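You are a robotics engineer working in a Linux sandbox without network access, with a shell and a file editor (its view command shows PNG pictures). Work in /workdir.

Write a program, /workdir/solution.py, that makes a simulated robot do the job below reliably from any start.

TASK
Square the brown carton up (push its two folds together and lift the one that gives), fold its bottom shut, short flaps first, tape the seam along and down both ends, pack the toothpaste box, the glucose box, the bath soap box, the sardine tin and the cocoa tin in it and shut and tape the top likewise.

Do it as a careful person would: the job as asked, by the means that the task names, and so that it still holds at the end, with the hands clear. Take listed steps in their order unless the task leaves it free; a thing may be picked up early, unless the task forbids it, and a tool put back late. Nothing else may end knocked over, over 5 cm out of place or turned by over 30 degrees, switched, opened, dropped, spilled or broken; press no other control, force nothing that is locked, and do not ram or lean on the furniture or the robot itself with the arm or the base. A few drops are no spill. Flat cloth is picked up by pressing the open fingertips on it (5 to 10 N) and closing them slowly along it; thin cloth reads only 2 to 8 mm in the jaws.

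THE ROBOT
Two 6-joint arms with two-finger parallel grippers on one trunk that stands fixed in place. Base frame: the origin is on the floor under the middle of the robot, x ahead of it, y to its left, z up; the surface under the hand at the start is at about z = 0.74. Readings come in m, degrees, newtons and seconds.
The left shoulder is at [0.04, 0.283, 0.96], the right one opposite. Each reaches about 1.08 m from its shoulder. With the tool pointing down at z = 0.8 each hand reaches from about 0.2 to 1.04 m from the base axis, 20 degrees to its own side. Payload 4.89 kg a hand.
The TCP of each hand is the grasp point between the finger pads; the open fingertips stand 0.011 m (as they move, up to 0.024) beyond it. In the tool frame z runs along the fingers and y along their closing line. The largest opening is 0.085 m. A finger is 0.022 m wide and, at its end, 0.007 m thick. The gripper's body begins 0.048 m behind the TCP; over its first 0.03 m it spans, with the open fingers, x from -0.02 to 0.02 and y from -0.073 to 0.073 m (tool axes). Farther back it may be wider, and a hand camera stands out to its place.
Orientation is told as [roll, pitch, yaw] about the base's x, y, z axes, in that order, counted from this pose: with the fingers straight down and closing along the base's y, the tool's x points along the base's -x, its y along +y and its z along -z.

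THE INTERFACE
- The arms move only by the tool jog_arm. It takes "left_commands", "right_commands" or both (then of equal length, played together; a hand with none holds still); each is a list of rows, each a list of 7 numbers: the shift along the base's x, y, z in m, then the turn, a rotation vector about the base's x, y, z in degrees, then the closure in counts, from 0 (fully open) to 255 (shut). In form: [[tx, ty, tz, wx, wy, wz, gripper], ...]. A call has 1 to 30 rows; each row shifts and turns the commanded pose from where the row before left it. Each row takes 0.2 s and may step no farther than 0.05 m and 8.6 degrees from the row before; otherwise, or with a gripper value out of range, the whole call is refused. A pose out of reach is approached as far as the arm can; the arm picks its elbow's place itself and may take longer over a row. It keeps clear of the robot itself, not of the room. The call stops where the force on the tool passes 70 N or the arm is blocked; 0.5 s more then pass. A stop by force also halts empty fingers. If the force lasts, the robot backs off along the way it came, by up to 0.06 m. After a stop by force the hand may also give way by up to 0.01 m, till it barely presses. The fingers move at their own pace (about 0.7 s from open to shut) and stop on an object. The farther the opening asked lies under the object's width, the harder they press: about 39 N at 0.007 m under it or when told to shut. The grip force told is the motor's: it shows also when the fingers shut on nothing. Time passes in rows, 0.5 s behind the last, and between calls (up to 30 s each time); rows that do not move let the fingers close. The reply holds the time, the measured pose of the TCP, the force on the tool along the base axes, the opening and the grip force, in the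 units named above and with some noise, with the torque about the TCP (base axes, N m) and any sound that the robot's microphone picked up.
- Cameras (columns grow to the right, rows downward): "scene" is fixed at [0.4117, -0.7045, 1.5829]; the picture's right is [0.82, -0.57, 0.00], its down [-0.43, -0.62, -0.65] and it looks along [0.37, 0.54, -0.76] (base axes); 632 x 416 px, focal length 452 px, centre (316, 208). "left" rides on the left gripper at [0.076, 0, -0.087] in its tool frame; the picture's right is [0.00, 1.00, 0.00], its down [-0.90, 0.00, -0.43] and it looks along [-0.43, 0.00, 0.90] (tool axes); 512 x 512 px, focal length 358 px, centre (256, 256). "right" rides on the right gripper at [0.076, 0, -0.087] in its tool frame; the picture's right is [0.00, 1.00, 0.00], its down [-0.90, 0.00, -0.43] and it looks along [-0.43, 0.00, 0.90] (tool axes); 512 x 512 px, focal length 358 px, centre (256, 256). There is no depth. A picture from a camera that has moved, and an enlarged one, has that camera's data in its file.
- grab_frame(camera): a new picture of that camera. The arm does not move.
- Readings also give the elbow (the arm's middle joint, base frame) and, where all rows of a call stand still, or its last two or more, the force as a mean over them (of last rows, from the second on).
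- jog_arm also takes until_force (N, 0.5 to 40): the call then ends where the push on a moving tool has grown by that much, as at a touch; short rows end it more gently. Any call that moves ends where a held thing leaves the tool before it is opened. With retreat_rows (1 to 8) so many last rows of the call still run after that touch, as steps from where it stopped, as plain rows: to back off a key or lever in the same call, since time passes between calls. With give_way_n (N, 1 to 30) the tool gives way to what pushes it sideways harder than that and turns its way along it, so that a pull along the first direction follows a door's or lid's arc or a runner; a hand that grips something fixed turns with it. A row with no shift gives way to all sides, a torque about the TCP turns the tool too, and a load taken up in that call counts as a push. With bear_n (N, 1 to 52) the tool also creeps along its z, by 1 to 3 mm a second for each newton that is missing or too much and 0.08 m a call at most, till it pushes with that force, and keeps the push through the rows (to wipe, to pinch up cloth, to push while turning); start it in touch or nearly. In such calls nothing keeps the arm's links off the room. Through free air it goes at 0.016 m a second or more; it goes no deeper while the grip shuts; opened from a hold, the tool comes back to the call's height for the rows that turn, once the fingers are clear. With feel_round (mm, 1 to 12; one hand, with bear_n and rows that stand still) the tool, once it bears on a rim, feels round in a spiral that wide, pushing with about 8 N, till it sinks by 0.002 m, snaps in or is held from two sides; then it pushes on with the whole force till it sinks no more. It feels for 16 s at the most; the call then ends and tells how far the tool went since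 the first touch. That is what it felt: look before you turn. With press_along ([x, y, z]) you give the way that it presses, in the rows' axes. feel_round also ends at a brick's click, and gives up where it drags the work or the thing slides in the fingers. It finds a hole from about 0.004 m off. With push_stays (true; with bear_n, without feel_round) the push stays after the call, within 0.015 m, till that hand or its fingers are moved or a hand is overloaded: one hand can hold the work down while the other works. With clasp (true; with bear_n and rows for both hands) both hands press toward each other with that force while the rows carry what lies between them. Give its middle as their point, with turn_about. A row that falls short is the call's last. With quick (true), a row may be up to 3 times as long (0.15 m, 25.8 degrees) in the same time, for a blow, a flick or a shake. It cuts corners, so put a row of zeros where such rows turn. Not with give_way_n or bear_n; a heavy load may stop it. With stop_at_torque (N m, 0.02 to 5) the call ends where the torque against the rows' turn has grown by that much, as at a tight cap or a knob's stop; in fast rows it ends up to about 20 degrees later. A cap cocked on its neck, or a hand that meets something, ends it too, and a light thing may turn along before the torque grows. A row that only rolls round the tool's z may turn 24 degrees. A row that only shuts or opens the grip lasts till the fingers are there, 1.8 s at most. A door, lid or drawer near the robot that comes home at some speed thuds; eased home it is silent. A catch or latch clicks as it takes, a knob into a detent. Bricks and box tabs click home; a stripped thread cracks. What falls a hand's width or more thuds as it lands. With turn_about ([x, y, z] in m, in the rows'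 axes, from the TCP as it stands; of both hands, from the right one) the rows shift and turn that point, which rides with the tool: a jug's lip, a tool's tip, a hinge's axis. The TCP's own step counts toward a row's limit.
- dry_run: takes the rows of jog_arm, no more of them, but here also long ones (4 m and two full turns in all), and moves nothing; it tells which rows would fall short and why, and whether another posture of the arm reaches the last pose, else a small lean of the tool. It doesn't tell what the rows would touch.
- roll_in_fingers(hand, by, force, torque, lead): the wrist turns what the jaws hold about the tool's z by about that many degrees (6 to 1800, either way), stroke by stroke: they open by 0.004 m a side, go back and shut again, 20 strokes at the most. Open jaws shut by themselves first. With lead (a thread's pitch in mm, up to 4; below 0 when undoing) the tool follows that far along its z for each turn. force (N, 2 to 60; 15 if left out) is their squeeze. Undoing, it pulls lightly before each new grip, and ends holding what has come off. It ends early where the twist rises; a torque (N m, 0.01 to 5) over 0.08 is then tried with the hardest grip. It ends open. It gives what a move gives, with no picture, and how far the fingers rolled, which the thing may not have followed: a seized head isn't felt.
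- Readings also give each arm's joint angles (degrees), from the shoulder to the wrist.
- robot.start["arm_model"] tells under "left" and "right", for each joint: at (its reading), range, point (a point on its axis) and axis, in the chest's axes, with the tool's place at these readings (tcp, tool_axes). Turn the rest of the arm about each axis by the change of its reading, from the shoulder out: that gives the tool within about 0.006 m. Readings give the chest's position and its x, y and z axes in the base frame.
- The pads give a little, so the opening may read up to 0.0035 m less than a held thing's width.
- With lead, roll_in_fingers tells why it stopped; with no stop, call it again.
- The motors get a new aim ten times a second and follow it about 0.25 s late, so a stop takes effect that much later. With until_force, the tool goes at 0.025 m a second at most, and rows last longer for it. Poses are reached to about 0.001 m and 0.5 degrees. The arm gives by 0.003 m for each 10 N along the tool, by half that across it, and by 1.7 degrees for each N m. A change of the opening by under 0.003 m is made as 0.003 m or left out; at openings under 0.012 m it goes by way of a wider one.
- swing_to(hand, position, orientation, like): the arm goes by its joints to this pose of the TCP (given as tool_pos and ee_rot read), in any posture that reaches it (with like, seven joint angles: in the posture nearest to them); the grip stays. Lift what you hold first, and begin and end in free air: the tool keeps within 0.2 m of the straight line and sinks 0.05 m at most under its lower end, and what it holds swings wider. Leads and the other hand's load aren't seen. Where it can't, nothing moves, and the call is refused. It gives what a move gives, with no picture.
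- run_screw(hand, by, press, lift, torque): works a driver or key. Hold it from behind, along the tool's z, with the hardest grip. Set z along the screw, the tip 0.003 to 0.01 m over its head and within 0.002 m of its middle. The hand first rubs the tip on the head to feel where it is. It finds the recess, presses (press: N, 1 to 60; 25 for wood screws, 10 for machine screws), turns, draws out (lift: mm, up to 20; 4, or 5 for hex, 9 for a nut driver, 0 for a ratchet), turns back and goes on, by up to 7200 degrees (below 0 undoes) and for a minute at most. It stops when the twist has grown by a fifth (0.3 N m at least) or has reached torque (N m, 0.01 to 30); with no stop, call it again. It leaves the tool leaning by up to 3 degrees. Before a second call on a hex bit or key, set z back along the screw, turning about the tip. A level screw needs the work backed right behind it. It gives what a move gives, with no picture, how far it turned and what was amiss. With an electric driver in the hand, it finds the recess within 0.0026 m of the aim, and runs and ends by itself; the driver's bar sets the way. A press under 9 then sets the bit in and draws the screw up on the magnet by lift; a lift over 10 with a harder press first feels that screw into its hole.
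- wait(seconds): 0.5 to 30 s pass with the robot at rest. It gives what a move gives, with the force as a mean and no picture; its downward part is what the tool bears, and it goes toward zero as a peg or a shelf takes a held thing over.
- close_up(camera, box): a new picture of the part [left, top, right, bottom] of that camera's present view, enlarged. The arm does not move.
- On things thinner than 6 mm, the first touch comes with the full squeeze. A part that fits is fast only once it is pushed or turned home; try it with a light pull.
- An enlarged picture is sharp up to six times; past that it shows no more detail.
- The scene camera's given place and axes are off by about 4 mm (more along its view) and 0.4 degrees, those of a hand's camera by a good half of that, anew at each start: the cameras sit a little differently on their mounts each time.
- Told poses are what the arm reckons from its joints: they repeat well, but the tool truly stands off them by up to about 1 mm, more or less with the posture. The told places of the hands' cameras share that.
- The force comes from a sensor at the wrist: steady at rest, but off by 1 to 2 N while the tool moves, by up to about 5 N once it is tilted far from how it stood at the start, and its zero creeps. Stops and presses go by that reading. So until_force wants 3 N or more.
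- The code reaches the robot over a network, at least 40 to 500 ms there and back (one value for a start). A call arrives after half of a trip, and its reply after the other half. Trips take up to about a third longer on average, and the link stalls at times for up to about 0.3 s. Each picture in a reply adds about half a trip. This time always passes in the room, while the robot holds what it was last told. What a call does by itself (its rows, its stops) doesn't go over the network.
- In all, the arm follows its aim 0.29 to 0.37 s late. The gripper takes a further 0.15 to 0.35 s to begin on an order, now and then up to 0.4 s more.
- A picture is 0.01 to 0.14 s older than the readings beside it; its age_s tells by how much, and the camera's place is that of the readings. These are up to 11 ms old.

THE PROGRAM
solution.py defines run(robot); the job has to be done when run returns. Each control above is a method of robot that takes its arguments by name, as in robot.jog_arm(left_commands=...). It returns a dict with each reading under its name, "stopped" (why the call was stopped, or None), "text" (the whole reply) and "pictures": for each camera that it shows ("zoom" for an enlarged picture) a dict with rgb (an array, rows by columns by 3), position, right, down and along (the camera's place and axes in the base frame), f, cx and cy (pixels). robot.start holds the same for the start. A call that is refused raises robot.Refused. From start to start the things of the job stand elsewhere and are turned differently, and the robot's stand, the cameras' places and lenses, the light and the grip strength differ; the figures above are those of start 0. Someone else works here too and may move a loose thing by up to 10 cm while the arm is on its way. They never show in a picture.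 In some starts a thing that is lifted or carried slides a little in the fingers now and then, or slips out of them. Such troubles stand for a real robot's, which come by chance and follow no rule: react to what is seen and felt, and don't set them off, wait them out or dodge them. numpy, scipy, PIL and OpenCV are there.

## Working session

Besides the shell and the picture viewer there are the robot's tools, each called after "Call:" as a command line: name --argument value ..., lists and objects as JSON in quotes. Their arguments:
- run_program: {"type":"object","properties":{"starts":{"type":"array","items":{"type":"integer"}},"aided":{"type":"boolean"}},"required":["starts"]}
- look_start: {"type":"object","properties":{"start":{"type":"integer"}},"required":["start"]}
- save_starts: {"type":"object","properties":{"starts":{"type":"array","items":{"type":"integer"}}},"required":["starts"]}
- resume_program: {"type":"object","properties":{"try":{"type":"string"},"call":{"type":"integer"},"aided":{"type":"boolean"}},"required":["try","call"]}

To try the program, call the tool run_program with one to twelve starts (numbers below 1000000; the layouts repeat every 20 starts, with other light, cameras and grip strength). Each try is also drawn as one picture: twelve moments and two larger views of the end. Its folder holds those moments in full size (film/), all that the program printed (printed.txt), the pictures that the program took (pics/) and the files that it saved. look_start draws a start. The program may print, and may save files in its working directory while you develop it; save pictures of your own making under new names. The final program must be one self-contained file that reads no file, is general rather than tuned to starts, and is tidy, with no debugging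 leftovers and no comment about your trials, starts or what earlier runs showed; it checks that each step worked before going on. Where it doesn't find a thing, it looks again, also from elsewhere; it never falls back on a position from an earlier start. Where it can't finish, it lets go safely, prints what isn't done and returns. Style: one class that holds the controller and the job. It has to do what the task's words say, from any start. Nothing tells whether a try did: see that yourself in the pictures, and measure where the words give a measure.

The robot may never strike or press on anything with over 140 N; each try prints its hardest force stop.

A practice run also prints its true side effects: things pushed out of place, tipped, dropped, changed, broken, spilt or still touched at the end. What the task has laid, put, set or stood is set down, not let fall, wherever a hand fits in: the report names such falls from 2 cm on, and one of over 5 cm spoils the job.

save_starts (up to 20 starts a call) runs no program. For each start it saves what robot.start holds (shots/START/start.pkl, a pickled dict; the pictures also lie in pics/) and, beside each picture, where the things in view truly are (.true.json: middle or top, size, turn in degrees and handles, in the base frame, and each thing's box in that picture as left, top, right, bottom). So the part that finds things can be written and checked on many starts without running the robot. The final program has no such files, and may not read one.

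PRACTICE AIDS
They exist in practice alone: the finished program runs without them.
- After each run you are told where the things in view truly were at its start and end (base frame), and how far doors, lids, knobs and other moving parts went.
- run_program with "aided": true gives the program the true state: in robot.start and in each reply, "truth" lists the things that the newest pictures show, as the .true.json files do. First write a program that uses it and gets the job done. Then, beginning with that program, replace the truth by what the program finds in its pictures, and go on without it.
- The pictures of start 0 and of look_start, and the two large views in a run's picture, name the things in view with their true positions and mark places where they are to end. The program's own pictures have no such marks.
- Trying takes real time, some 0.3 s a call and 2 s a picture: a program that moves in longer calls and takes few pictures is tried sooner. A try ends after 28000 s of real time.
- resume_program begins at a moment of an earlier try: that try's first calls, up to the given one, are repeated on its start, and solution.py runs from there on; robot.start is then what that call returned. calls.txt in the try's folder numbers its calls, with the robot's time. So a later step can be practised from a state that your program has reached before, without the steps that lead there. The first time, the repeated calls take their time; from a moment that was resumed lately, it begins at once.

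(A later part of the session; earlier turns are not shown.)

Call:
run_program --starts '[200,201,202,203,204,205,206,207,208,209,210,211]'

```text
start 200: the program ran to its end; ended at 760 s after 399 calls; force stops 0; side effects: none; picture: runs/048_start200/film.png
truly, at the start (base frame, m): brown carton middle [0.796, -0.198, 0.742], turned -94.0 degrees; toothpaste box middle [0.631, 0.265, 0.757], turned -163.0 degrees; brown carton inside top [0.751, -0.195, 0.828], turned -94.0 degrees; glucose box middle [0.604, 0.146, 0.76], turned 138.0 degrees; bath soap box middle [0.756, 0.022, 0.756], turned 104.0 degrees; sardine tin middle [0.952, 0.068, 0.753], turned 103.0 degrees; cocoa tin middle [0.582, -0.067, 0.762], turned -87.0 degrees; brown carton front bottom flap middle [0.702, -0.192, 0.742], turned to 0.0 degrees (shut 90.0, open 0.0); brown carton back bottom flap middle [0.69, -0.361, 0.752], turned to 0.0 degrees (shut 90.0, open 0.0); brown carton left bottom flap middle [0.708, -0.157, 0.749], turned to 0.0 degrees (shut 90.0, open 0.0); brown carton back wall middle [0.784, -0.368, 0.752], turned to 178.0 degrees (shut 90.0, open 0.0); brown carton left wall middle [0.798, -0.163, 0.749], turned to 2.0 degrees (shut 90.0, open 0.0); brown carton left top flap middle [0.888, -0.17, 0.749], turned to 0.0 degrees (shut 90.0, open 0.0); brown carton front top flap middle [0.889, -0.205, 0.742], turned to 0.0 degrees (shut 90.0, open 0.0); brown carton back top flap middle [0.877, -0.374, 0.752], turned to 0.0 degrees (shut 90.0, open 0.0)
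truly, at the end (base frame, m): brown carton middle [0.719, -0.119, 0.792], turned -67.0 degrees
truly, parts that move: brown carton front bottom flap turns from 90 (shut) to 0 (open) degrees: 0 at the start, -0.1 to 90.3 on the way, 90 at the end; brown carton back bottom flap turns from 90 (shut) to 0 (open) degrees: 0 at the start, 0 to 90.3 on the way, 90 at the end; brown carton left bottom flap turns from 90 (shut) to 0 (open) degrees: 0 at the start, 0 to 93.7 on the way, 89.7 at the end; brown carton back wall turns from 90 (shut) to 0 (open) degrees: 178 at the start, 45 to 178 on the way, 90.3 at the end; brown carton left wall turns from 90 (shut) to 0 (open) degrees: 2 at the start, 2 to 135 on the way, 89.7 at the end; brown carton left top flap turns from 90 (shut) to 0 (open) degrees: 0 at the start, 0 to 93.3 on the way, 89.9 at the end; brown carton front top flap turns from 90 (shut) to 0 (open) degrees: 0 at the start, 0 to 90.3 on the way, 90.2 at the end; brown carton back top flap turns from 90 (shut) to 0 (open) degrees: 0 at the start, -0.6 to 90.3 on the way, 90.1 at the end
Mishap: the hand met something at the toothpaste box
Mishap: stopped in row 6 (left hand): the held thing left the tool; the commanded pose is now the measured one
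The carton is packed and taped.

start 201: the program ran to its end; ended at 769 s after 388 calls; force stops 0; side effects: none; picture: runs/048_start201/film.png
truly, at the start (base frame, m): brown carton middle [0.716, -0.148, 0.742], turned -114.0 degrees; toothpaste box middle [0.752, 0.077, 0.757], turned 65.0 degrees; brown carton inside top [0.675, -0.13, 0.828], turned -114.0 degrees; glucose box middle [0.894, 0.135, 0.76], turned 95.0 degrees; bath soap box middle [0.552, 0.206, 0.756], turned -96.0 degrees; sardine tin middle [0.725, 0.209, 0.753], turned -8.0 degrees; cocoa tin middle [0.592, 0.072, 0.762], turned -26.0 degrees; brown carton back wall middle [0.648, -0.303, 0.752], turned to 178.0 degrees (shut 90.0, open 0.0); brown carton back bottom flap middle [0.562, -0.265, 0.752], turned to 0.0 degrees (shut 90.0, open 0.0); brown carton right wall middle [0.634, -0.335, 0.745], turned to 2.0 degrees (shut 90.0, open 0.0); brown carton front bottom flap middle [0.63, -0.11, 0.742], turned to 0.0 degrees (shut 90.0, open 0.0); brown carton right bottom flap middle [0.551, -0.299, 0.745], turned to -0.0 degrees (shut 90.0, open 0.0); brown carton left wall middle [0.73, -0.115, 0.749], turned to 2.0 degrees (shut 90.0, open 0.0); brown carton left bottom flap middle [0.648, -0.079, 0.749], turned to 0.0 degrees (shut 90.0, open 0.0); brown carton back top flap middle [0.734, -0.341, 0.752], turned to 0.0 degrees (shut 90.0, open 0.0); brown carton front top flap middle [0.802, -0.185, 0.742], turned to 0.0 degrees (shut 90.0, open 0.0)
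truly, at the end (base frame, m): brown carton middle [0.679, -0.172, 0.792], turned -71.0 degrees
truly, parts that move: brown carton back wall turns from 90 (shut) to 0 (open) degrees: 178 at the start, 45 to 178 on the way, 90.1 at the end; brown carton back bottom flap turns from 90 (shut) to 0 (open) degrees: 0 at the start, -0.7 to 90.3 on the way, 90 at the end; brown carton right wall turns from 90 (shut) to 0 (open) degrees: 2 at the start, 2 to 135 on the way, 89.9 at the end; brown carton front bottom flap turns from 90 (shut) to 0 (open) degrees: 0 at the start, -0.3 to 90.3 on the way, 90 at the end; brown carton right bottom flap turns from 90 (shut) to 0 (open) degrees: -0 at the start, -0 to 93.5 on the way, 89.7 at the end; brown carton left wall turns from 90 (shut) to 0 (open) degrees: 2 at the start, 2 to 135 on the way, 89.9 at the end; brown carton left bottom flap turns from 90 (shut) to 0 (open) degrees: 0 at the start, 0 to 94.7 on the way, 89.7 at the end; brown carton back top flap turns from 90 (shut) to 0 (open) degrees: 0 at the start, -0.4 to 90.3 on the way, 90 at the end
Mishap: the tape gun has slid in the fingers
The carton is packed and taped.

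start 202: the program ran to its end; ended at 1406 s after 608 calls; force stops 0; side effects: none; picture: runs/048_start202/film.png
truly, at the start (base frame, m): brown carton middle [0.532, -0.26, 0.742], turned -97.0 degrees; toothpaste box middle [0.693, 0.116, 0.757], turned -11.0 degrees; brown carton inside top [0.488, -0.255, 0.828], turned -97.0 degrees; glucose box middle [0.687, -0.085, 0.76], turned -41.0 degrees; bath soap box middle [0.502, -0.07, 0.756], turned -82.0 degrees; sardine tin middle [0.466, 0.06, 0.753], turned -57.0 degrees; cocoa tin middle [0.585, -0.065, 0.762], turned -73.0 degrees; brown carton back wall middle [0.512, -0.429, 0.752], turned to 178.0 degrees (shut 90.0, open 0.0); brown carton back bottom flap middle [0.419, -0.418, 0.752], turned to 0.0 degrees (shut 90.0, open 0.0); brown carton back top flap middle [0.605, -0.44, 0.752], turned to 0.0 degrees (shut 90.0, open 0.0); brown carton front bottom flap middle [0.439, -0.249, 0.742], turned to 0.0 degrees (shut 90.0, open 0.0); brown carton left wall middle [0.537, -0.226, 0.749], turned to 2.0 degrees (shut 90.0, open 0.0); brown carton front top flap middle [0.626, -0.272, 0.742], turned to 0.0 degrees (shut 90.0, open 0.0); brown carton left bottom flap middle [0.447, -0.215, 0.749], turned to 0.0 degrees (shut 90.0, open 0.0); brown carton left top flap middle [0.626, -0.236, 0.749], turned to 0.0 degrees (shut 90.0, open 0.0); carton leaflet middle [0.855, -0.398, 0.873], turned -89.0 degrees
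truly, at the end (base frame, m): brown carton middle [0.647, -0.199, 0.792], turned -70.0 degrees; red tape gun middle [0.619, -0.726, 0.769], turned 13.0 degrees; brown carton right top flap middle [0.593, -0.303, 0.839], turned to 89.9 degrees (shut 90.0, open 0.0); brown carton right wall middle [0.608, -0.343, 0.792], turned to 90.1 degrees (shut 90.0, open 0.0)
truly, parts that move: brown carton back wall turns from 90 (shut) to 0 (open) degrees: 178 at the start, 45 to 178 on the way, 89.9 at the end; brown carton back bottom flap turns from 90 (shut) to 0 (open) degrees: 0 at the start, -0.5 to 90.3 on the way, 90 at the end; brown carton back top flap turns from 90 (shut) to 0 (open) degrees: 0 at the start, 0 to 90.3 on the way, 90 at the end; brown carton front bottom flap turns from 90 (shut) to 0 (open) degrees: 0 at the start, 0 to 90.3 on the way, 90 at the end; brown carton left wall turns from 90 (shut) to 0 (open) degrees: 2 at the start, 2 to 135 on the way, 90.1 at the end; brown carton front top flap turns from 90 (shut) to 0 (open) degrees: 0 at the start, -0.9 to 90.3 on the way, 90.1 at the end; brown carton left bottom flap turns from 90 (shut) to 0 (open) degrees: 0 at the start, 0 to 92.5 on the way, 89.7 at the end; brown carton left top flap turns from 90 (shut) to 0 (open) degrees: 0 at the start, 0 to 93.1 on the way, 89.9 at the end
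Mishap: the toothpaste box does not go into the carton
Mishap: stopped in row 6 (left hand): the held thing left the tool; the commanded pose is now the measured one
Mishap: the cocoa tin does not go into the carton
Mishap: the cocoa tin does not go into the carton
Mishap: the cocoa tin does not go into the carton
Mishap: the cocoa tin does not go into the carton
Mishap: the cocoa tin does not go into the carton
Mishap: the cocoa tin does not go into the carton
The carton is packed and taped.

start 203: the program ran to its end; ended at 758 s after 376 calls; force stops 0; side effects: none; picture: runs/048_start203/film.png
truly, at the start (base frame, m): brown carton middle [0.642, -0.214, 0.742], turned -86.0 degrees; toothpaste box middle [0.7, 0.159, 0.757], turned -20.0 degrees; brown carton inside top [0.598, -0.217, 0.828], turned -86.0 degrees; glucose box middle [0.635, -0.016, 0.76], turned -37.0 degrees; bath soap box middle [0.513, -0.024, 0.756], turned 120.0 degrees; sardine tin middle [0.525, 0.12, 0.753], turned -135.0 degrees; cocoa tin middle [0.769, -0.032, 0.762], turned 43.0 degrees; brown carton back bottom flap middle [0.561, -0.39, 0.752], turned to 0.0 degrees (shut 90.0, open 0.0); brown carton right bottom flap middle [0.568, -0.425, 0.745], turned to -0.0 degrees (shut 90.0, open 0.0); brown carton back wall middle [0.655, -0.383, 0.752], turned to 178.0 degrees (shut 90.0, open 0.0); red tape gun middle [0.628, -0.581, 0.769], turned 23.0 degrees; brown carton front bottom flap middle [0.549, -0.221, 0.742], turned to 0.0 degrees (shut 90.0, open 0.0); brown carton back top flap middle [0.748, -0.376, 0.752], turned to 0.0 degrees (shut 90.0, open 0.0); brown carton left bottom flap middle [0.55, -0.185, 0.749], turned to 0.0 degrees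 (shut 90.0, open 0.0); brown carton left wall middle [0.64, -0.179, 0.749], turned to 2.0 degrees (shut 90.0, open 0.0); brown carton front top flap middle [0.736, -0.207, 0.742], turned to 0.0 degrees (shut 90.0, open 0.0)
truly, at the end (base frame, m): brown carton middle [0.659, -0.183, 0.792], turned -71.0 degrees; red tape gun middle [0.629, -0.582, 0.769], turned 24.0 degrees; brown carton right top flap middle [0.602, -0.285, 0.839], turned to 89.9 degrees (shut 90.0, open 0.0); brown carton right wall middle [0.616, -0.326, 0.792], turned to 89.7 degrees (shut 90.0, open 0.0)
truly, parts that move: brown carton back bottom flap turns from 90 (shut) to 0 (open) degrees: 0 at the start, -0.3 to 90.3 on the way, 90 at the end; brown carton right bottom flap turns from 90 (shut) to 0 (open) degrees: -0 at the start, -0 to 93.4 on the way, 89.7 at the end; brown carton back wall turns from 90 (shut) to 0 (open) degrees: 178 at the start, 45 to 178 on the way, 90.3 at the end; brown carton front bottom flap turns from 90 (shut) to 0 (open) degrees: 0 at the start, -0.4 to 90.3 on the way, 90 at the end; brown carton back top flap turns from 90 (shut) to 0 (open) degrees: 0 at the start, -0.4 to 90.3 on the way, 90.1 at the end; brown carton left bottom flap turns from 90 (shut) to 0 (open) degrees: 0 at the start, 0 to 93.3 on the way, 89.7 at the end; brown carton left wall turns from 90 (shut) to 0 (open) degrees: 2 at the start, 2 to 135 on the way, 89.7 at the end; brown carton front top flap turns from 90 (shut) to 0 (open) degrees: 0 at the start, -0.8 to 90.3 on the way, 90.2 at the end
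Mishap: the hand met something at the glucose box
The carton is packed and taped.

start 204: the program ran to its end; ended at 733 s after 332 calls; force stops 0; side effects: none; picture: runs/048_start204/film.png
truly, at the start (base frame, m): brown carton middle [0.591, -0.106, 0.742], turned -84.0 degrees; toothpaste box middle [0.76, 0.178, 0.757], turned 24.0 degrees; brown carton inside top [0.547, -0.11, 0.828], turned -84.0 degrees; glucose box middle [0.616, 0.089, 0.76], turned -85.0 degrees; bath soap box middle [0.471, 0.086, 0.756], turned -92.0 degrees; sardine tin middle [0.599, 0.212, 0.753], turned 177.0 degrees; cocoa tin middle [0.474, 0.183, 0.762], turned 74.0 degrees; brown carton back bottom flap middle [0.516, -0.284, 0.752], turned to 0.0 degrees (shut 90.0, open 0.0); brown carton back wall middle [0.609, -0.275, 0.752], turned to 178.0 degrees (shut 90.0, open 0.0); brown carton front bottom flap middle [0.498, -0.115, 0.742], turned to 0.0 degrees (shut 90.0, open 0.0); brown carton right bottom flap middle [0.523, -0.319, 0.745], turned to -0.0 degrees (shut 90.0, open 0.0); brown carton left bottom flap middle [0.498, -0.08, 0.749], turned to 0.0 degrees (shut 90.0, open 0.0); brown carton right wall middle [0.612, -0.31, 0.745], turned to 2.0 degrees (shut 90.0, open 0.0); brown carton left wall middle [0.588, -0.071, 0.749], turned to 2.0 degrees (shut 90.0, open 0.0); brown carton back top flap middle [0.702, -0.265, 0.752], turned to 0.0 degrees (shut 90.0, open 0.0); brown carton right top flap middle [0.702, -0.3, 0.745], turned to -0.0 degrees (shut 90.0, open 0.0)
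truly, at the end (base frame, m): brown carton middle [0.658, -0.182, 0.792], turned -72.0 degrees; red tape gun middle [0.605, -0.56, 0.769], turned 32.0 degrees; brown carton right top flap middle [0.599, -0.284, 0.839], turned to 89.9 degrees (shut 90.0, open 0.0); brown carton right wall middle [0.612, -0.325, 0.792], turned to 89.7 degrees (shut 90.0, open 0.0)
truly, parts that move: brown carton back bottom flap turns from 90 (shut) to 0 (open) degrees: 0 at the start, -1.2 to 90.3 on the way, 90 at the end; brown carton back wall turns from 90 (shut) to 0 (open) degrees: 178 at the start, 45 to 178 on the way, 90.3 at the end; brown carton front bottom flap turns from 90 (shut) to 0 (open) degrees: 0 at the start, -0.7 to 90.3 on the way, 90 at the end; brown carton right bottom flap turns from 90 (shut) to 0 (open) degrees: -0 at the start, -0 to 93.7 on the way, 89.7 at the end; brown carton left bottom flap turns from 90 (shut) to 0 (open) degrees: 0 at the start, 0 to 93.5 on the way, 89.7 at the end; brown carton right wall turns from 90 (shut) to 0 (open) degrees: 2 at the start, 2 to 135 on the way, 89.7 at the end; brown carton left wall turns from 90 (shut) to 0 (open) degrees: 2 at the start, 2 to 135 on the way, 89.7 at the end; brown carton back top flap turns from 90 (shut) to 0 (open) degrees: 0 at the start, -0.6 to 90.3 on the way, 90.1 at the end
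The carton is packed and taped.

start 205: the program ran to its end; ended at 646 s after 356 calls; force stops 0; side effects: none; picture: runs/048_start205/film.png
truly, at the start (base frame, m): brown carton middle [0.605, -0.084, 0.742], turned -96.0 degrees; toothpaste box middle [0.817, 0.091, 0.757], turned -117.0 degrees; brown carton inside top [0.56, -0.079, 0.828], turned -96.0 degrees; glucose box middle [0.559, 0.183, 0.76], turned 179.0 degrees; bath soap box middle [0.685, 0.106, 0.756], turned 135.0 degrees; sardine tin middle [0.643, 0.306, 0.753], turned 87.0 degrees; cocoa tin middle [0.87, 0.222, 0.762], turned -102.0 degrees; brown carton back wall middle [0.588, -0.253, 0.752], turned to 178.0 degrees (shut 90.0, open 0.0); brown carton back bottom flap middle [0.495, -0.243, 0.752], turned to 0.0 degrees (shut 90.0, open 0.0); brown carton left wall middle [0.608, -0.049, 0.749], turned to 2.0 degrees (shut 90.0, open 0.0); brown carton front bottom flap middle [0.511, -0.074, 0.742], turned to 0.0 degrees (shut 90.0, open 0.0); brown carton left bottom flap middle [0.519, -0.04, 0.749], turned to 0.0 degrees (shut 90.0, open 0.0); brown carton back top flap middle [0.681, -0.262, 0.752], turned to 0.0 degrees (shut 90.0, open 0.0); brown carton front top flap middle [0.698, -0.093, 0.742], turned to 0.0 degrees (shut 90.0, open 0.0); brown carton left top flap middle [0.698, -0.058, 0.749], turned to 0.0 degrees (shut 90.0, open 0.0)
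truly, at the end (base frame, m): brown carton middle [0.672, -0.172, 0.792], turned -69.0 degrees; red tape gun middle [0.736, -0.546, 0.769], turned 9.0 degrees
truly, parts that move: brown carton back wall turns from 90 (shut) to 0 (open) degrees: 178 at the start, 45 to 178 on the way, 90 at the end; brown carton back bottom flap turns from 90 (shut) to 0 (open) degrees: 0 at the start, 0 to 90.3 on the way, 90 at the end; brown carton left wall turns from 90 (shut) to 0 (open) degrees: 2 at the start, 2 to 135 on the way, 90 at the end; brown carton front bottom flap turns from 90 (shut) to 0 (open) degrees: 0 at the start, 0 to 90.3 on the way, 90 at the end; brown carton left bottom flap turns from 90 (shut) to 0 (open) degrees: 0 at the start, 0 to 94.3 on the way, 89.7 at the end; brown carton back top flap turns from 90 (shut) to 0 (open) degrees: 0 at the start, 0 to 90.3 on the way, 90.1 at the end; brown carton front top flap turns from 90 (shut) to 0 (open) degrees: 0 at the start, -0.1 to 90.3 on the way, 90.2 at the end; brown carton left top flap turns from 90 (shut) to 0 (open) degrees: 0 at the start, 0 to 92.1 on the way, 89.9 at the end
Mishap: stopped in row 6 (left hand): the held thing left the tool; the commanded pose is now the measured one
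The carton is packed and taped.

start 206: the program ran to its end; ended at 876 s after 452 calls; force stops 0; side effects: none; picture: runs/048_start206/film.png
truly, at the start (base frame, m): toothpaste box middle [0.917, 0.096, 0.757], turned 170.0 degrees; brown carton inside top [0.657, -0.009, 0.828], turned -118.0 degrees; glucose box middle [0.819, 0.224, 0.76], turned -19.0 degrees; bath soap box middle [0.637, 0.195, 0.756], turned -3.0 degrees; sardine tin middle [0.687, 0.303, 0.753], turned -66.0 degrees; cocoa tin middle [0.52, 0.155, 0.762], turned -112.0 degrees; brown carton back bottom flap middle [0.534, -0.136, 0.752], turned to 0.0 degrees (shut 90.0, open 0.0); brown carton back wall middle [0.617, -0.18, 0.752], turned to 178.0 degrees (shut 90.0, open 0.0); brown carton back top flap middle [0.7, -0.224, 0.752], turned to 0.0 degrees (shut 90.0, open 0.0); brown carton front bottom flap middle [0.613, 0.014, 0.742], turned to 0.0 degrees (shut 90.0, open 0.0); brown carton left bottom flap middle [0.633, 0.043, 0.749], turned to 0.0 degrees (shut 90.0, open 0.0); brown carton left wall middle [0.713, 0.001, 0.749], turned to 2.0 degrees (shut 90.0, open 0.0); brown carton front top flap middle [0.779, -0.074, 0.742], turned to 0.0 degrees (shut 90.0, open 0.0); brown carton left top flap middle [0.792, -0.041, 0.749], turned to 0.0 degrees (shut 90.0, open 0.0)
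truly, at the end (base frame, m): brown carton middle [0.671, -0.17, 0.792], turned -71.0 degrees; red tape gun middle [0.728, -0.53, 0.769], turned -1.0 degrees
truly, parts that move: brown carton back bottom flap turns from 90 (shut) to 0 (open) degrees: 0 at the start, 0 to 90.3 on the way, 90 at the end; brown carton back wall turns from 90 (shut) to 0 (open) degrees: 178 at the start, 45 to 178 on the way, 90 at the end; brown carton back top flap turns from 90 (shut) to 0 (open) degrees: 0 at the start, -0.2 to 90.3 on the way, 90.1 at the end; brown carton front bottom flap turns from 90 (shut) to 0 (open) degrees: 0 at the start, -0.2 to 90.3 on the way, 90 at the end; brown carton left bottom flap turns from 90 (shut) to 0 (open) degrees: 0 at the start, 0 to 95 on the way, 89.7 at the end; brown carton left wall turns from 90 (shut) to 0 (open) degrees: 2 at the start, 2 to 135 on the way, 90 at the end; brown carton front top flap turns from 90 (shut) to 0 (open) degrees: 0 at the start, -0.5 to 90.3 on the way, 90.2 at the end; brown carton left top flap turns from 90 (shut) to 0 (open) degrees: 0 at the start, -0.6 to 93 on the way, 89.9 at the end
Mishap: stopped in row 6 (left hand): the held thing left the tool; the commanded pose is now the measured one
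Mishap: stopped in row 6 (left hand): the held thing left the tool; the commanded pose is now the measured one
Mishap: stopped in row 7 (left hand): the held thing left the tool; the commanded pose is now the measured one
Mishap: stopped in row 6 (left hand): the held thing left the tool; the commanded pose is now the measured one
Mishap: stopped in row 22 (right hand): the held thing left the tool; the commanded pose is now the measured one
The carton is packed and taped.

start 207: the program ran to its end; ended at 948 s after 456 calls; force stops 0; side effects: none; picture: runs/048_start207/film.png
truly, at the start (base frame, m): toothpaste box middle [0.79, 0.049, 0.757], turned -100.0 degrees; brown carton inside top [0.565, -0.265, 0.828], turned -90.0 degrees; glucose box middle [0.561, -0.033, 0.76], turned 63.0 degrees; bath soap box middle [0.789, -0.092, 0.756], turned -105.0 degrees; sardine tin middle [0.673, 0.141, 0.753], turned 118.0 degrees; cocoa tin middle [0.467, 0.069, 0.762], turned 11.0 degrees; brown carton back top flap middle [0.704, -0.435, 0.752], turned to 0.0 degrees (shut 90.0, open 0.0); brown carton back wall middle [0.61, -0.435, 0.752], turned to 178.0 degrees (shut 90.0, open 0.0); brown carton right top flap middle [0.7, -0.47, 0.745], turned to -0.0 degrees (shut 90.0, open 0.0); brown carton right wall middle [0.61, -0.47, 0.745], turned to 2.0 degrees (shut 90.0, open 0.0); brown carton front top flap middle [0.704, -0.265, 0.742], turned to 0.0 degrees (shut 90.0, open 0.0); brown carton back bottom flap middle [0.516, -0.435, 0.752], turned to 0.0 degrees (shut 90.0, open 0.0); brown carton left top flap middle [0.7, -0.23, 0.749], turned to 0.0 degrees (shut 90.0, open 0.0); brown carton right bottom flap middle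 [0.52, -0.47, 0.745], turned to -0.0 degrees (shut 90.0, open 0.0); carton leaflet middle [0.969, -0.35, 0.873], turned -90.0 degrees; brown carton left wall middle [0.61, -0.23, 0.749], turned to 2.0 degrees (shut 90.0, open 0.0)
truly, at the end (base frame, m): brown carton middle [0.655, -0.172, 0.792], turned -68.0 degrees; red tape gun middle [0.632, -0.703, 0.769], turned 10.0 degrees
truly, parts that move: brown carton back top flap turns from 90 (shut) to 0 (open) degrees: 0 at the start, -0.1 to 90.3 on the way, 90 at the end; brown carton back wall turns from 90 (shut) to 0 (open) degrees: 178 at the start, 45 to 178 on the way, 90.3 at the end; brown carton right top flap turns from 90 (shut) to 0 (open) degrees: -0 at the start, -0 to 91 on the way, 89.9 at the end; brown carton right wall turns from 90 (shut) to 0 (open) degrees: 2 at the start, 2 to 135 on the way, 89.7 at the end; brown carton front top flap turns from 90 (shut) to 0 (open) degrees: 0 at the start, -0.6 to 90.3 on the way, 90.2 at the end; brown carton back bottom flap turns from 90 (shut) to 0 (open) degrees: 0 at the start, 0 to 90.3 on the way, 90 at the end; brown carton left top flap turns from 90 (shut) to 0 (open) degrees: 0 at the start, 0 to 92.1 on the way, 89.9 at the end; brown carton right bottom flap turns from 90 (shut) to 0 (open) degrees: -0 at the start, -0 to 92.1 on the way, 89.7 at the end
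Mishap: stopped in row 16 (right hand): the held thing left the tool; the commanded pose is now the measured one
Mishap: stopped in row 6 (left hand): the held thing left the tool; the commanded pose is now the measured one
Mishap: stopped in row 6 (right hand): the held thing left the tool; the commanded pose is now the measured one
The carton is packed and taped.

start 208: the program ran to its end; ended at 872 s after 402 calls; force stops 0; side effects: none; picture: runs/048_start208/film.png
truly, at the start (base frame, m): brown carton middle [0.779, -0.161, 0.742], turned -77.0 degrees; toothpaste box middle [0.887, 0.098, 0.757], turned 68.0 degrees; brown carton inside top [0.735, -0.171, 0.828], turned -77.0 degrees; glucose box middle [0.657, 0.17, 0.76], turned -101.0 degrees; bath soap box middle [0.677, 0.035, 0.756], turned 152.0 degrees; sardine tin middle [0.781, 0.222, 0.753], turned 75.0 degrees; cocoa tin middle [0.792, 0.116, 0.762], turned -1.0 degrees; brown carton back bottom flap middle [0.725, -0.348, 0.752], turned to 0.0 degrees (shut 90.0, open 0.0); brown carton back wall middle [0.817, -0.327, 0.752], turned to 178.0 degrees (shut 90.0, open 0.0); brown carton front bottom flap middle [0.687, -0.182, 0.742], turned to 0.0 degrees (shut 90.0, open 0.0); brown carton left bottom flap middle [0.683, -0.147, 0.749], turned to 0.0 degrees (shut 90.0, open 0.0); red tape gun middle [0.729, -0.546, 0.769], turned 26.0 degrees; brown carton left wall middle [0.771, -0.127, 0.749], turned to 2.0 degrees (shut 90.0, open 0.0); brown carton back top flap middle [0.908, -0.306, 0.752], turned to 0.0 degrees (shut 90.0, open 0.0); brown carton front top flap middle [0.87, -0.14, 0.742], turned to 0.0 degrees (shut 90.0, open 0.0); brown carton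 left top flap middle [0.858, -0.107, 0.749], turned to 0.0 degrees (shut 90.0, open 0.0)
truly, at the end (base frame, m): brown carton middle [0.722, -0.117, 0.792], turned -68.0 degrees; red tape gun middle [0.739, -0.54, 0.769], turned 26.0 degrees
truly, parts that move: brown carton back bottom flap turns from 90 (shut) to 0 (open) degrees: 0 at the start, -0.2 to 90.3 on the way, 90 at the end; brown carton back wall turns from 90 (shut) to 0 (open) degrees: 178 at the start, 45 to 178 on the way, 90.2 at the end; brown carton front bottom flap turns from 90 (shut) to 0 (open) degrees: 0 at the start, -0.4 to 90.3 on the way, 90 at the end; brown carton left bottom flap turns from 90 (shut) to 0 (open) degrees: 0 at the start, 0 to 94.6 on the way, 89.7 at the end; brown carton left wall turns from 90 (shut) to 0 (open) degrees: 2 at the start, 2 to 135 on the way, 89.8 at the end; brown carton back top flap turns from 90 (shut) to 0 (open) degrees: 0 at the start, -0.4 to 90.3 on the way, 90.1 at the end; brown carton front top flap turns from 90 (shut) to 0 (open) degrees: 0 at the start, -0.9 to 90.3 on the way, 90.2 at the end; brown carton left top flap turns from 90 (shut) to 0 (open) degrees: 0 at the start, 0 to 92.2 on the way, 89.9 at the end
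Mishap: stopped in row 7 (left hand): the held thing left the tool; the commanded pose is now the measured one
Mishap: stopped in row 4 (left hand): the held thing left the tool; the commanded pose is now the measured one
The carton is packed and taped.

start 209: the program ran to its end; ended at 766 s after 345 calls; force stops 0; side effects: none; picture: runs/048_start209/film.png
truly, at the start (base frame, m): brown carton middle [0.566, -0.118, 0.742], turned -81.0 degrees; toothpaste box middle [0.529, 0.235, 0.757], turned -51.0 degrees; brown carton inside top [0.522, -0.125, 0.828], turned -81.0 degrees; glucose box middle [0.731, 0.033, 0.76], turned 16.0 degrees; bath soap box middle [0.596, 0.069, 0.756], turned -11.0 degrees; sardine tin middle [0.864, 0.174, 0.753], turned -117.0 degrees; cocoa tin middle [0.727, 0.286, 0.762], turned -174.0 degrees; brown carton back bottom flap middle [0.501, -0.301, 0.752], turned to 0.0 degrees (shut 90.0, open 0.0); brown carton back wall middle [0.593, -0.286, 0.752], turned to 178.0 degrees (shut 90.0, open 0.0); brown carton front bottom flap middle [0.473, -0.133, 0.742], turned to 0.0 degrees (shut 90.0, open 0.0); brown carton left bottom flap middle [0.472, -0.098, 0.749], turned to 0.0 degrees (shut 90.0, open 0.0); brown carton left wall middle [0.56, -0.084, 0.749], turned to 2.0 degrees (shut 90.0, open 0.0); brown carton right bottom flap middle [0.51, -0.335, 0.745], turned to -0.0 degrees (shut 90.0, open 0.0); brown carton right wall middle [0.599, -0.321, 0.745], turned to 2.0 degrees (shut 90.0, open 0.0); brown carton back top flap middle [0.686, -0.271, 0.752], turned to 0.0 degrees (shut 90.0, open 0.0); brown carton front top flap middle [0.659, -0.103, 0.742], turned to 0.0 degrees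 (shut 90.0, open 0.0)
truly, at the end (base frame, m): brown carton middle [0.679, -0.18, 0.792], turned -69.0 degrees; red tape gun middle [0.694, -0.528, 0.769], turned 23.0 degrees; brown carton right top flap middle [0.626, -0.285, 0.839], turned to 89.8 degrees (shut 90.0, open 0.0)
truly, parts that move: brown carton back bottom flap turns from 90 (shut) to 0 (open) degrees: 0 at the start, -0.1 to 90.3 on the way, 90 at the end; brown carton back wall turns from 90 (shut) to 0 (open) degrees: 178 at the start, 45 to 178 on the way, 90.3 at the end; brown carton front bottom flap turns from 90 (shut) to 0 (open) degrees: 0 at the start, 0 to 90.3 on the way, 90 at the end; brown carton left bottom flap turns from 90 (shut) to 0 (open) degrees: 0 at the start, 0 to 93.7 on the way, 89.7 at the end; brown carton left wall turns from 90 (shut) to 0 (open) degrees: 2 at the start, 2 to 135 on the way, 89.7 at the end; brown carton right bottom flap turns from 90 (shut) to 0 (open) degrees: -0 at the start, -0 to 93.2 on the way, 89.7 at the end; brown carton right wall turns from 90 (shut) to 0 (open) degrees: 2 at the start, 2 to 135 on the way, 89.7 at the end; brown carton back top flap turns from 90 (shut) to 0 (open) degrees: 0 at the start, 0 to 90.3 on the way, 90 at the end
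The carton is packed and taped.

start 210: the program ran to its end; ended at 727 s after 327 calls; force stops 0; side effects: none; picture: runs/048_start210/film.png
truly, at the start (base frame, m): brown carton middle [0.542, -0.159, 0.742], turned -94.0 degrees; toothpaste box middle [0.647, 0.103, 0.757], turned -85.0 degrees; brown carton inside top [0.497, -0.157, 0.828], turned -94.0 degrees; glucose box middle [0.499, 0.227, 0.76], turned 82.0 degrees; bath soap box middle [0.505, 0.051, 0.756], turned 88.0 degrees; sardine tin middle [0.74, 0.09, 0.753], turned 102.0 degrees; cocoa tin middle [0.426, 0.048, 0.762], turned -108.0 degrees; brown carton back wall middle [0.531, -0.329, 0.752], turned to 178.0 degrees (shut 90.0, open 0.0); brown carton back top flap middle [0.624, -0.335, 0.752], turned to 0.0 degrees (shut 90.0, open 0.0); brown carton right wall middle [0.528, -0.364, 0.745], turned to 2.0 degrees (shut 90.0, open 0.0); brown carton right top flap middle [0.618, -0.37, 0.745], turned to -0.0 degrees (shut 90.0, open 0.0); brown carton back bottom flap middle [0.437, -0.323, 0.752], turned to 0.0 degrees (shut 90.0, open 0.0); brown carton front top flap middle [0.635, -0.166, 0.742], turned to 0.0 degrees (shut 90.0, open 0.0); brown carton left wall middle [0.544, -0.124, 0.749], turned to 2.0 degrees (shut 90.0, open 0.0); brown carton left top flap middle [0.634, -0.13, 0.749], turned to 0.0 degrees (shut 90.0, open 0.0); brown carton right bottom flap middle [0.439, -0.358, 0.745], turned to -0.0 degrees (shut 90.0, open 0.0)
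truly, at the end (base frame, m): brown carton middle [0.655, -0.184, 0.792], turned -72.0 degrees; red tape gun middle [0.624, -0.593, 0.769], turned 26.0 degrees; brown carton right top flap middle [0.598, -0.286, 0.839], turned to 90.0 degrees (shut 90.0, open 0.0); brown carton right wall middle [0.612, -0.327, 0.792], turned to 89.9 degrees (shut 90.0, open 0.0)
truly, parts that move: brown carton back wall turns from 90 (shut) to 0 (open) degrees: 178 at the start, 45 to 178 on the way, 90.1 at the end; brown carton back top flap turns from 90 (shut) to 0 (open) degrees: 0 at the start, -0.4 to 90.3 on the way, 90.1 at the end; brown carton right wall turns from 90 (shut) to 0 (open) degrees: 2 at the start, 2 to 135 on the way, 89.9 at the end; brown carton right top flap turns from 90 (shut) to 0 (open) degrees: -0 at the start, -0 to 91 on the way, 90 at the end; brown carton back bottom flap turns from 90 (shut) to 0 (open) degrees: 0 at the start, 0 to 90.3 on the way, 90 at the end; brown carton front top flap turns from 90 (shut) to 0 (open) degrees: 0 at the start, -0.1 to 90.3 on the way, 90.2 at the end; brown carton left wall turns from 90 (shut) to 0 (open) degrees: 2 at the start, 2 to 135 on the way, 89.9 at the end; brown carton left top flap turns from 90 (shut) to 0 (open) degrees: 0 at the start, 0 to 92.3 on the way, 90 at the end
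The carton is packed and taped.

start 211: the program ran to its end; ended at 955 s after 474 calls; force stops 0; side effects: none; picture: runs/048_start211/film.png
truly, at the start (base frame, m): brown carton middle [0.71, -0.165, 0.742], turned -90.0 degrees; toothpaste box middle [0.853, 0.16, 0.757], turned 56.0 degrees; brown carton inside top [0.665, -0.165, 0.828], turned -90.0 degrees; glucose box middle [0.783, 0.013, 0.76], turned 160.0 degrees; bath soap box middle [0.719, 0.203, 0.756], turned 50.0 degrees; sardine tin middle [0.577, 0.168, 0.753], turned -64.0 degrees; cocoa tin middle [0.614, 0.013, 0.762], turned -102.0 degrees; brown carton back bottom flap middle [0.616, -0.335, 0.752], turned to 0.0 degrees (shut 90.0, open 0.0); brown carton back wall middle [0.71, -0.335, 0.752], turned to 178.0 degrees (shut 90.0, open 0.0); brown carton front bottom flap middle [0.616, -0.165, 0.742], turned to 0.0 degrees (shut 90.0, open 0.0); brown carton left bottom flap middle [0.62, -0.13, 0.749], turned to 0.0 degrees (shut 90.0, open 0.0); brown carton back top flap middle [0.804, -0.335, 0.752], turned to 0.0 degrees (shut 90.0, open 0.0); brown carton left wall middle [0.71, -0.13, 0.749], turned to 2.0 degrees (shut 90.0, open 0.0); brown carton front top flap middle [0.804, -0.165, 0.742], turned to 0.0 degrees (shut 90.0, open 0.0); brown carton left top flap middle [0.8, -0.13, 0.749], turned to 0.0 degrees (shut 90.0, open 0.0); red tape gun middle [0.724, -0.601, 0.769], turned 10.0 degrees
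truly, at the end (base frame, m): brown carton middle [0.722, -0.115, 0.792], turned -67.0 degrees; red tape gun middle [0.726, -0.592, 0.769], turned 11.0 degrees
truly, parts that move: brown carton back bottom flap turns from 90 (shut) to 0 (open) degrees: 0 at the start, -0.3 to 90.3 on the way, 90 at the end; brown carton back wall turns from 90 (shut) to 0 (open) degrees: 178 at the start, 45 to 178 on the way, 90.1 at the end; brown carton front bottom flap turns from 90 (shut) to 0 (open) degrees: 0 at the start, 0 to 90.3 on the way, 90 at the end; brown carton left bottom flap turns from 90 (shut) to 0 (open) degrees: 0 at the start, 0 to 94.5 on the way, 89.7 at the end; brown carton back top flap turns from 90 (shut) to 0 (open) degrees: 0 at the start, 0 to 90.3 on the way, 90.1 at the end; brown carton left wall turns from 90 (shut) to 0 (open) degrees: 2 at the start, 2 to 135 on the way, 89.9 at the end; brown carton front top flap turns from 90 (shut) to 0 (open) degrees: 0 at the start, -0.6 to 90.3 on the way, 90.2 at the end; brown carton left top flap turns from 90 (shut) to 0 (open) degrees: 0 at the start, 0 to 91.9 on the way, 89.9 at the end
Mishap: the glucose box does not come to rest on the table
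Mishap: stopped in row 21 (right hand): the held thing left the tool; the commanded pose is now the measured one
Mishap: stopped in row 11 (right hand): the held thing left the tool; the commanded pose is now the measured one
Mishap: the hand met something at the sardine tin
The carton is packed and taped.
```

```bash
cd /workdir; ls runs/048_start202 runs/048_start202/film; ls runs/048_start202/pics | grep png | tr '\n' ' '; cat runs/048_start202/printed.txt; head -3 runs/048_start202/calls.txt
```

```text
runs/048_start202:
calls.txt
film
film.png
pics
printed.txt
solution.py

runs/048_start202/film:
00_0s.png
01_45s.png
02_95s.png
03_136s.png
04_217s.png
05_314s.png
06_493s.png
07_693s.png
08_856s.png
09_1001s.png
10_1240s.png
11_1406s.png
000_left.png 000_right.png 000_scene.png 002_left.png 003_right.png 006_left.png 007_right.png 010_left.png 024_left.png 038_left.png 052_left.png 053_right.png 077_left.png 079_right.png 092_left.png 093_right.png 120_right.png 124_right.png 128_right.png 130_right.png 134_right.png 206_right.png 210_left.png 211_right.png 222_left.png 223_right.png 234_left.png 235_right.png 237_left.png 245_right.png 263_left.png 264_right.png 267_left.png 269_left.png 276_right.png 283_left.png 290_right.png 297_left.png 305_right.png 312_left.png 320_right.png 328_left.png 338_left.png 339_right.png 341_left.png 343_left.png 351_right.png 373_left.png 374_right.png 376_left.png 378_left.png 386_right.png 408_left.png 409_right.png 411_left.png 413_left.png 421_right.png 443_left.png 444_right.png 446_left.png 448_left.png 455_right.png 477_left.png 478_right.png 480_left.png 482_left.png 490_right.png 512_left.png 513_right.png 515_left.png 517_left.png 524_right.png 546_left.png 547_right.png 549_left.png 551_left.png 558_right.png 565_left.png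 566_right.png 589_right.png 592_right.png 596_right.png 598_right.png 601_right.png 664_right.png 667_left.png 668_right.png Mishap: the toothpaste box does not go into the carton
Mishap: stopped in row 6 (left hand): the held thing left the tool; the commanded pose is now the measured one
Mishap: the cocoa tin does not go into the carton
Mishap: the cocoa tin does not go into the carton
Mishap: the cocoa tin does not go into the carton
Mishap: the cocoa tin does not go into the carton
Mishap: the cocoa tin does not go into the carton
Mishap: the cocoa tin does not go into the carton
The carton is packed and taped.
1 2.3 s jog_arm
2 2.8 s grab_frame
3 3.6 s grab_frame
```

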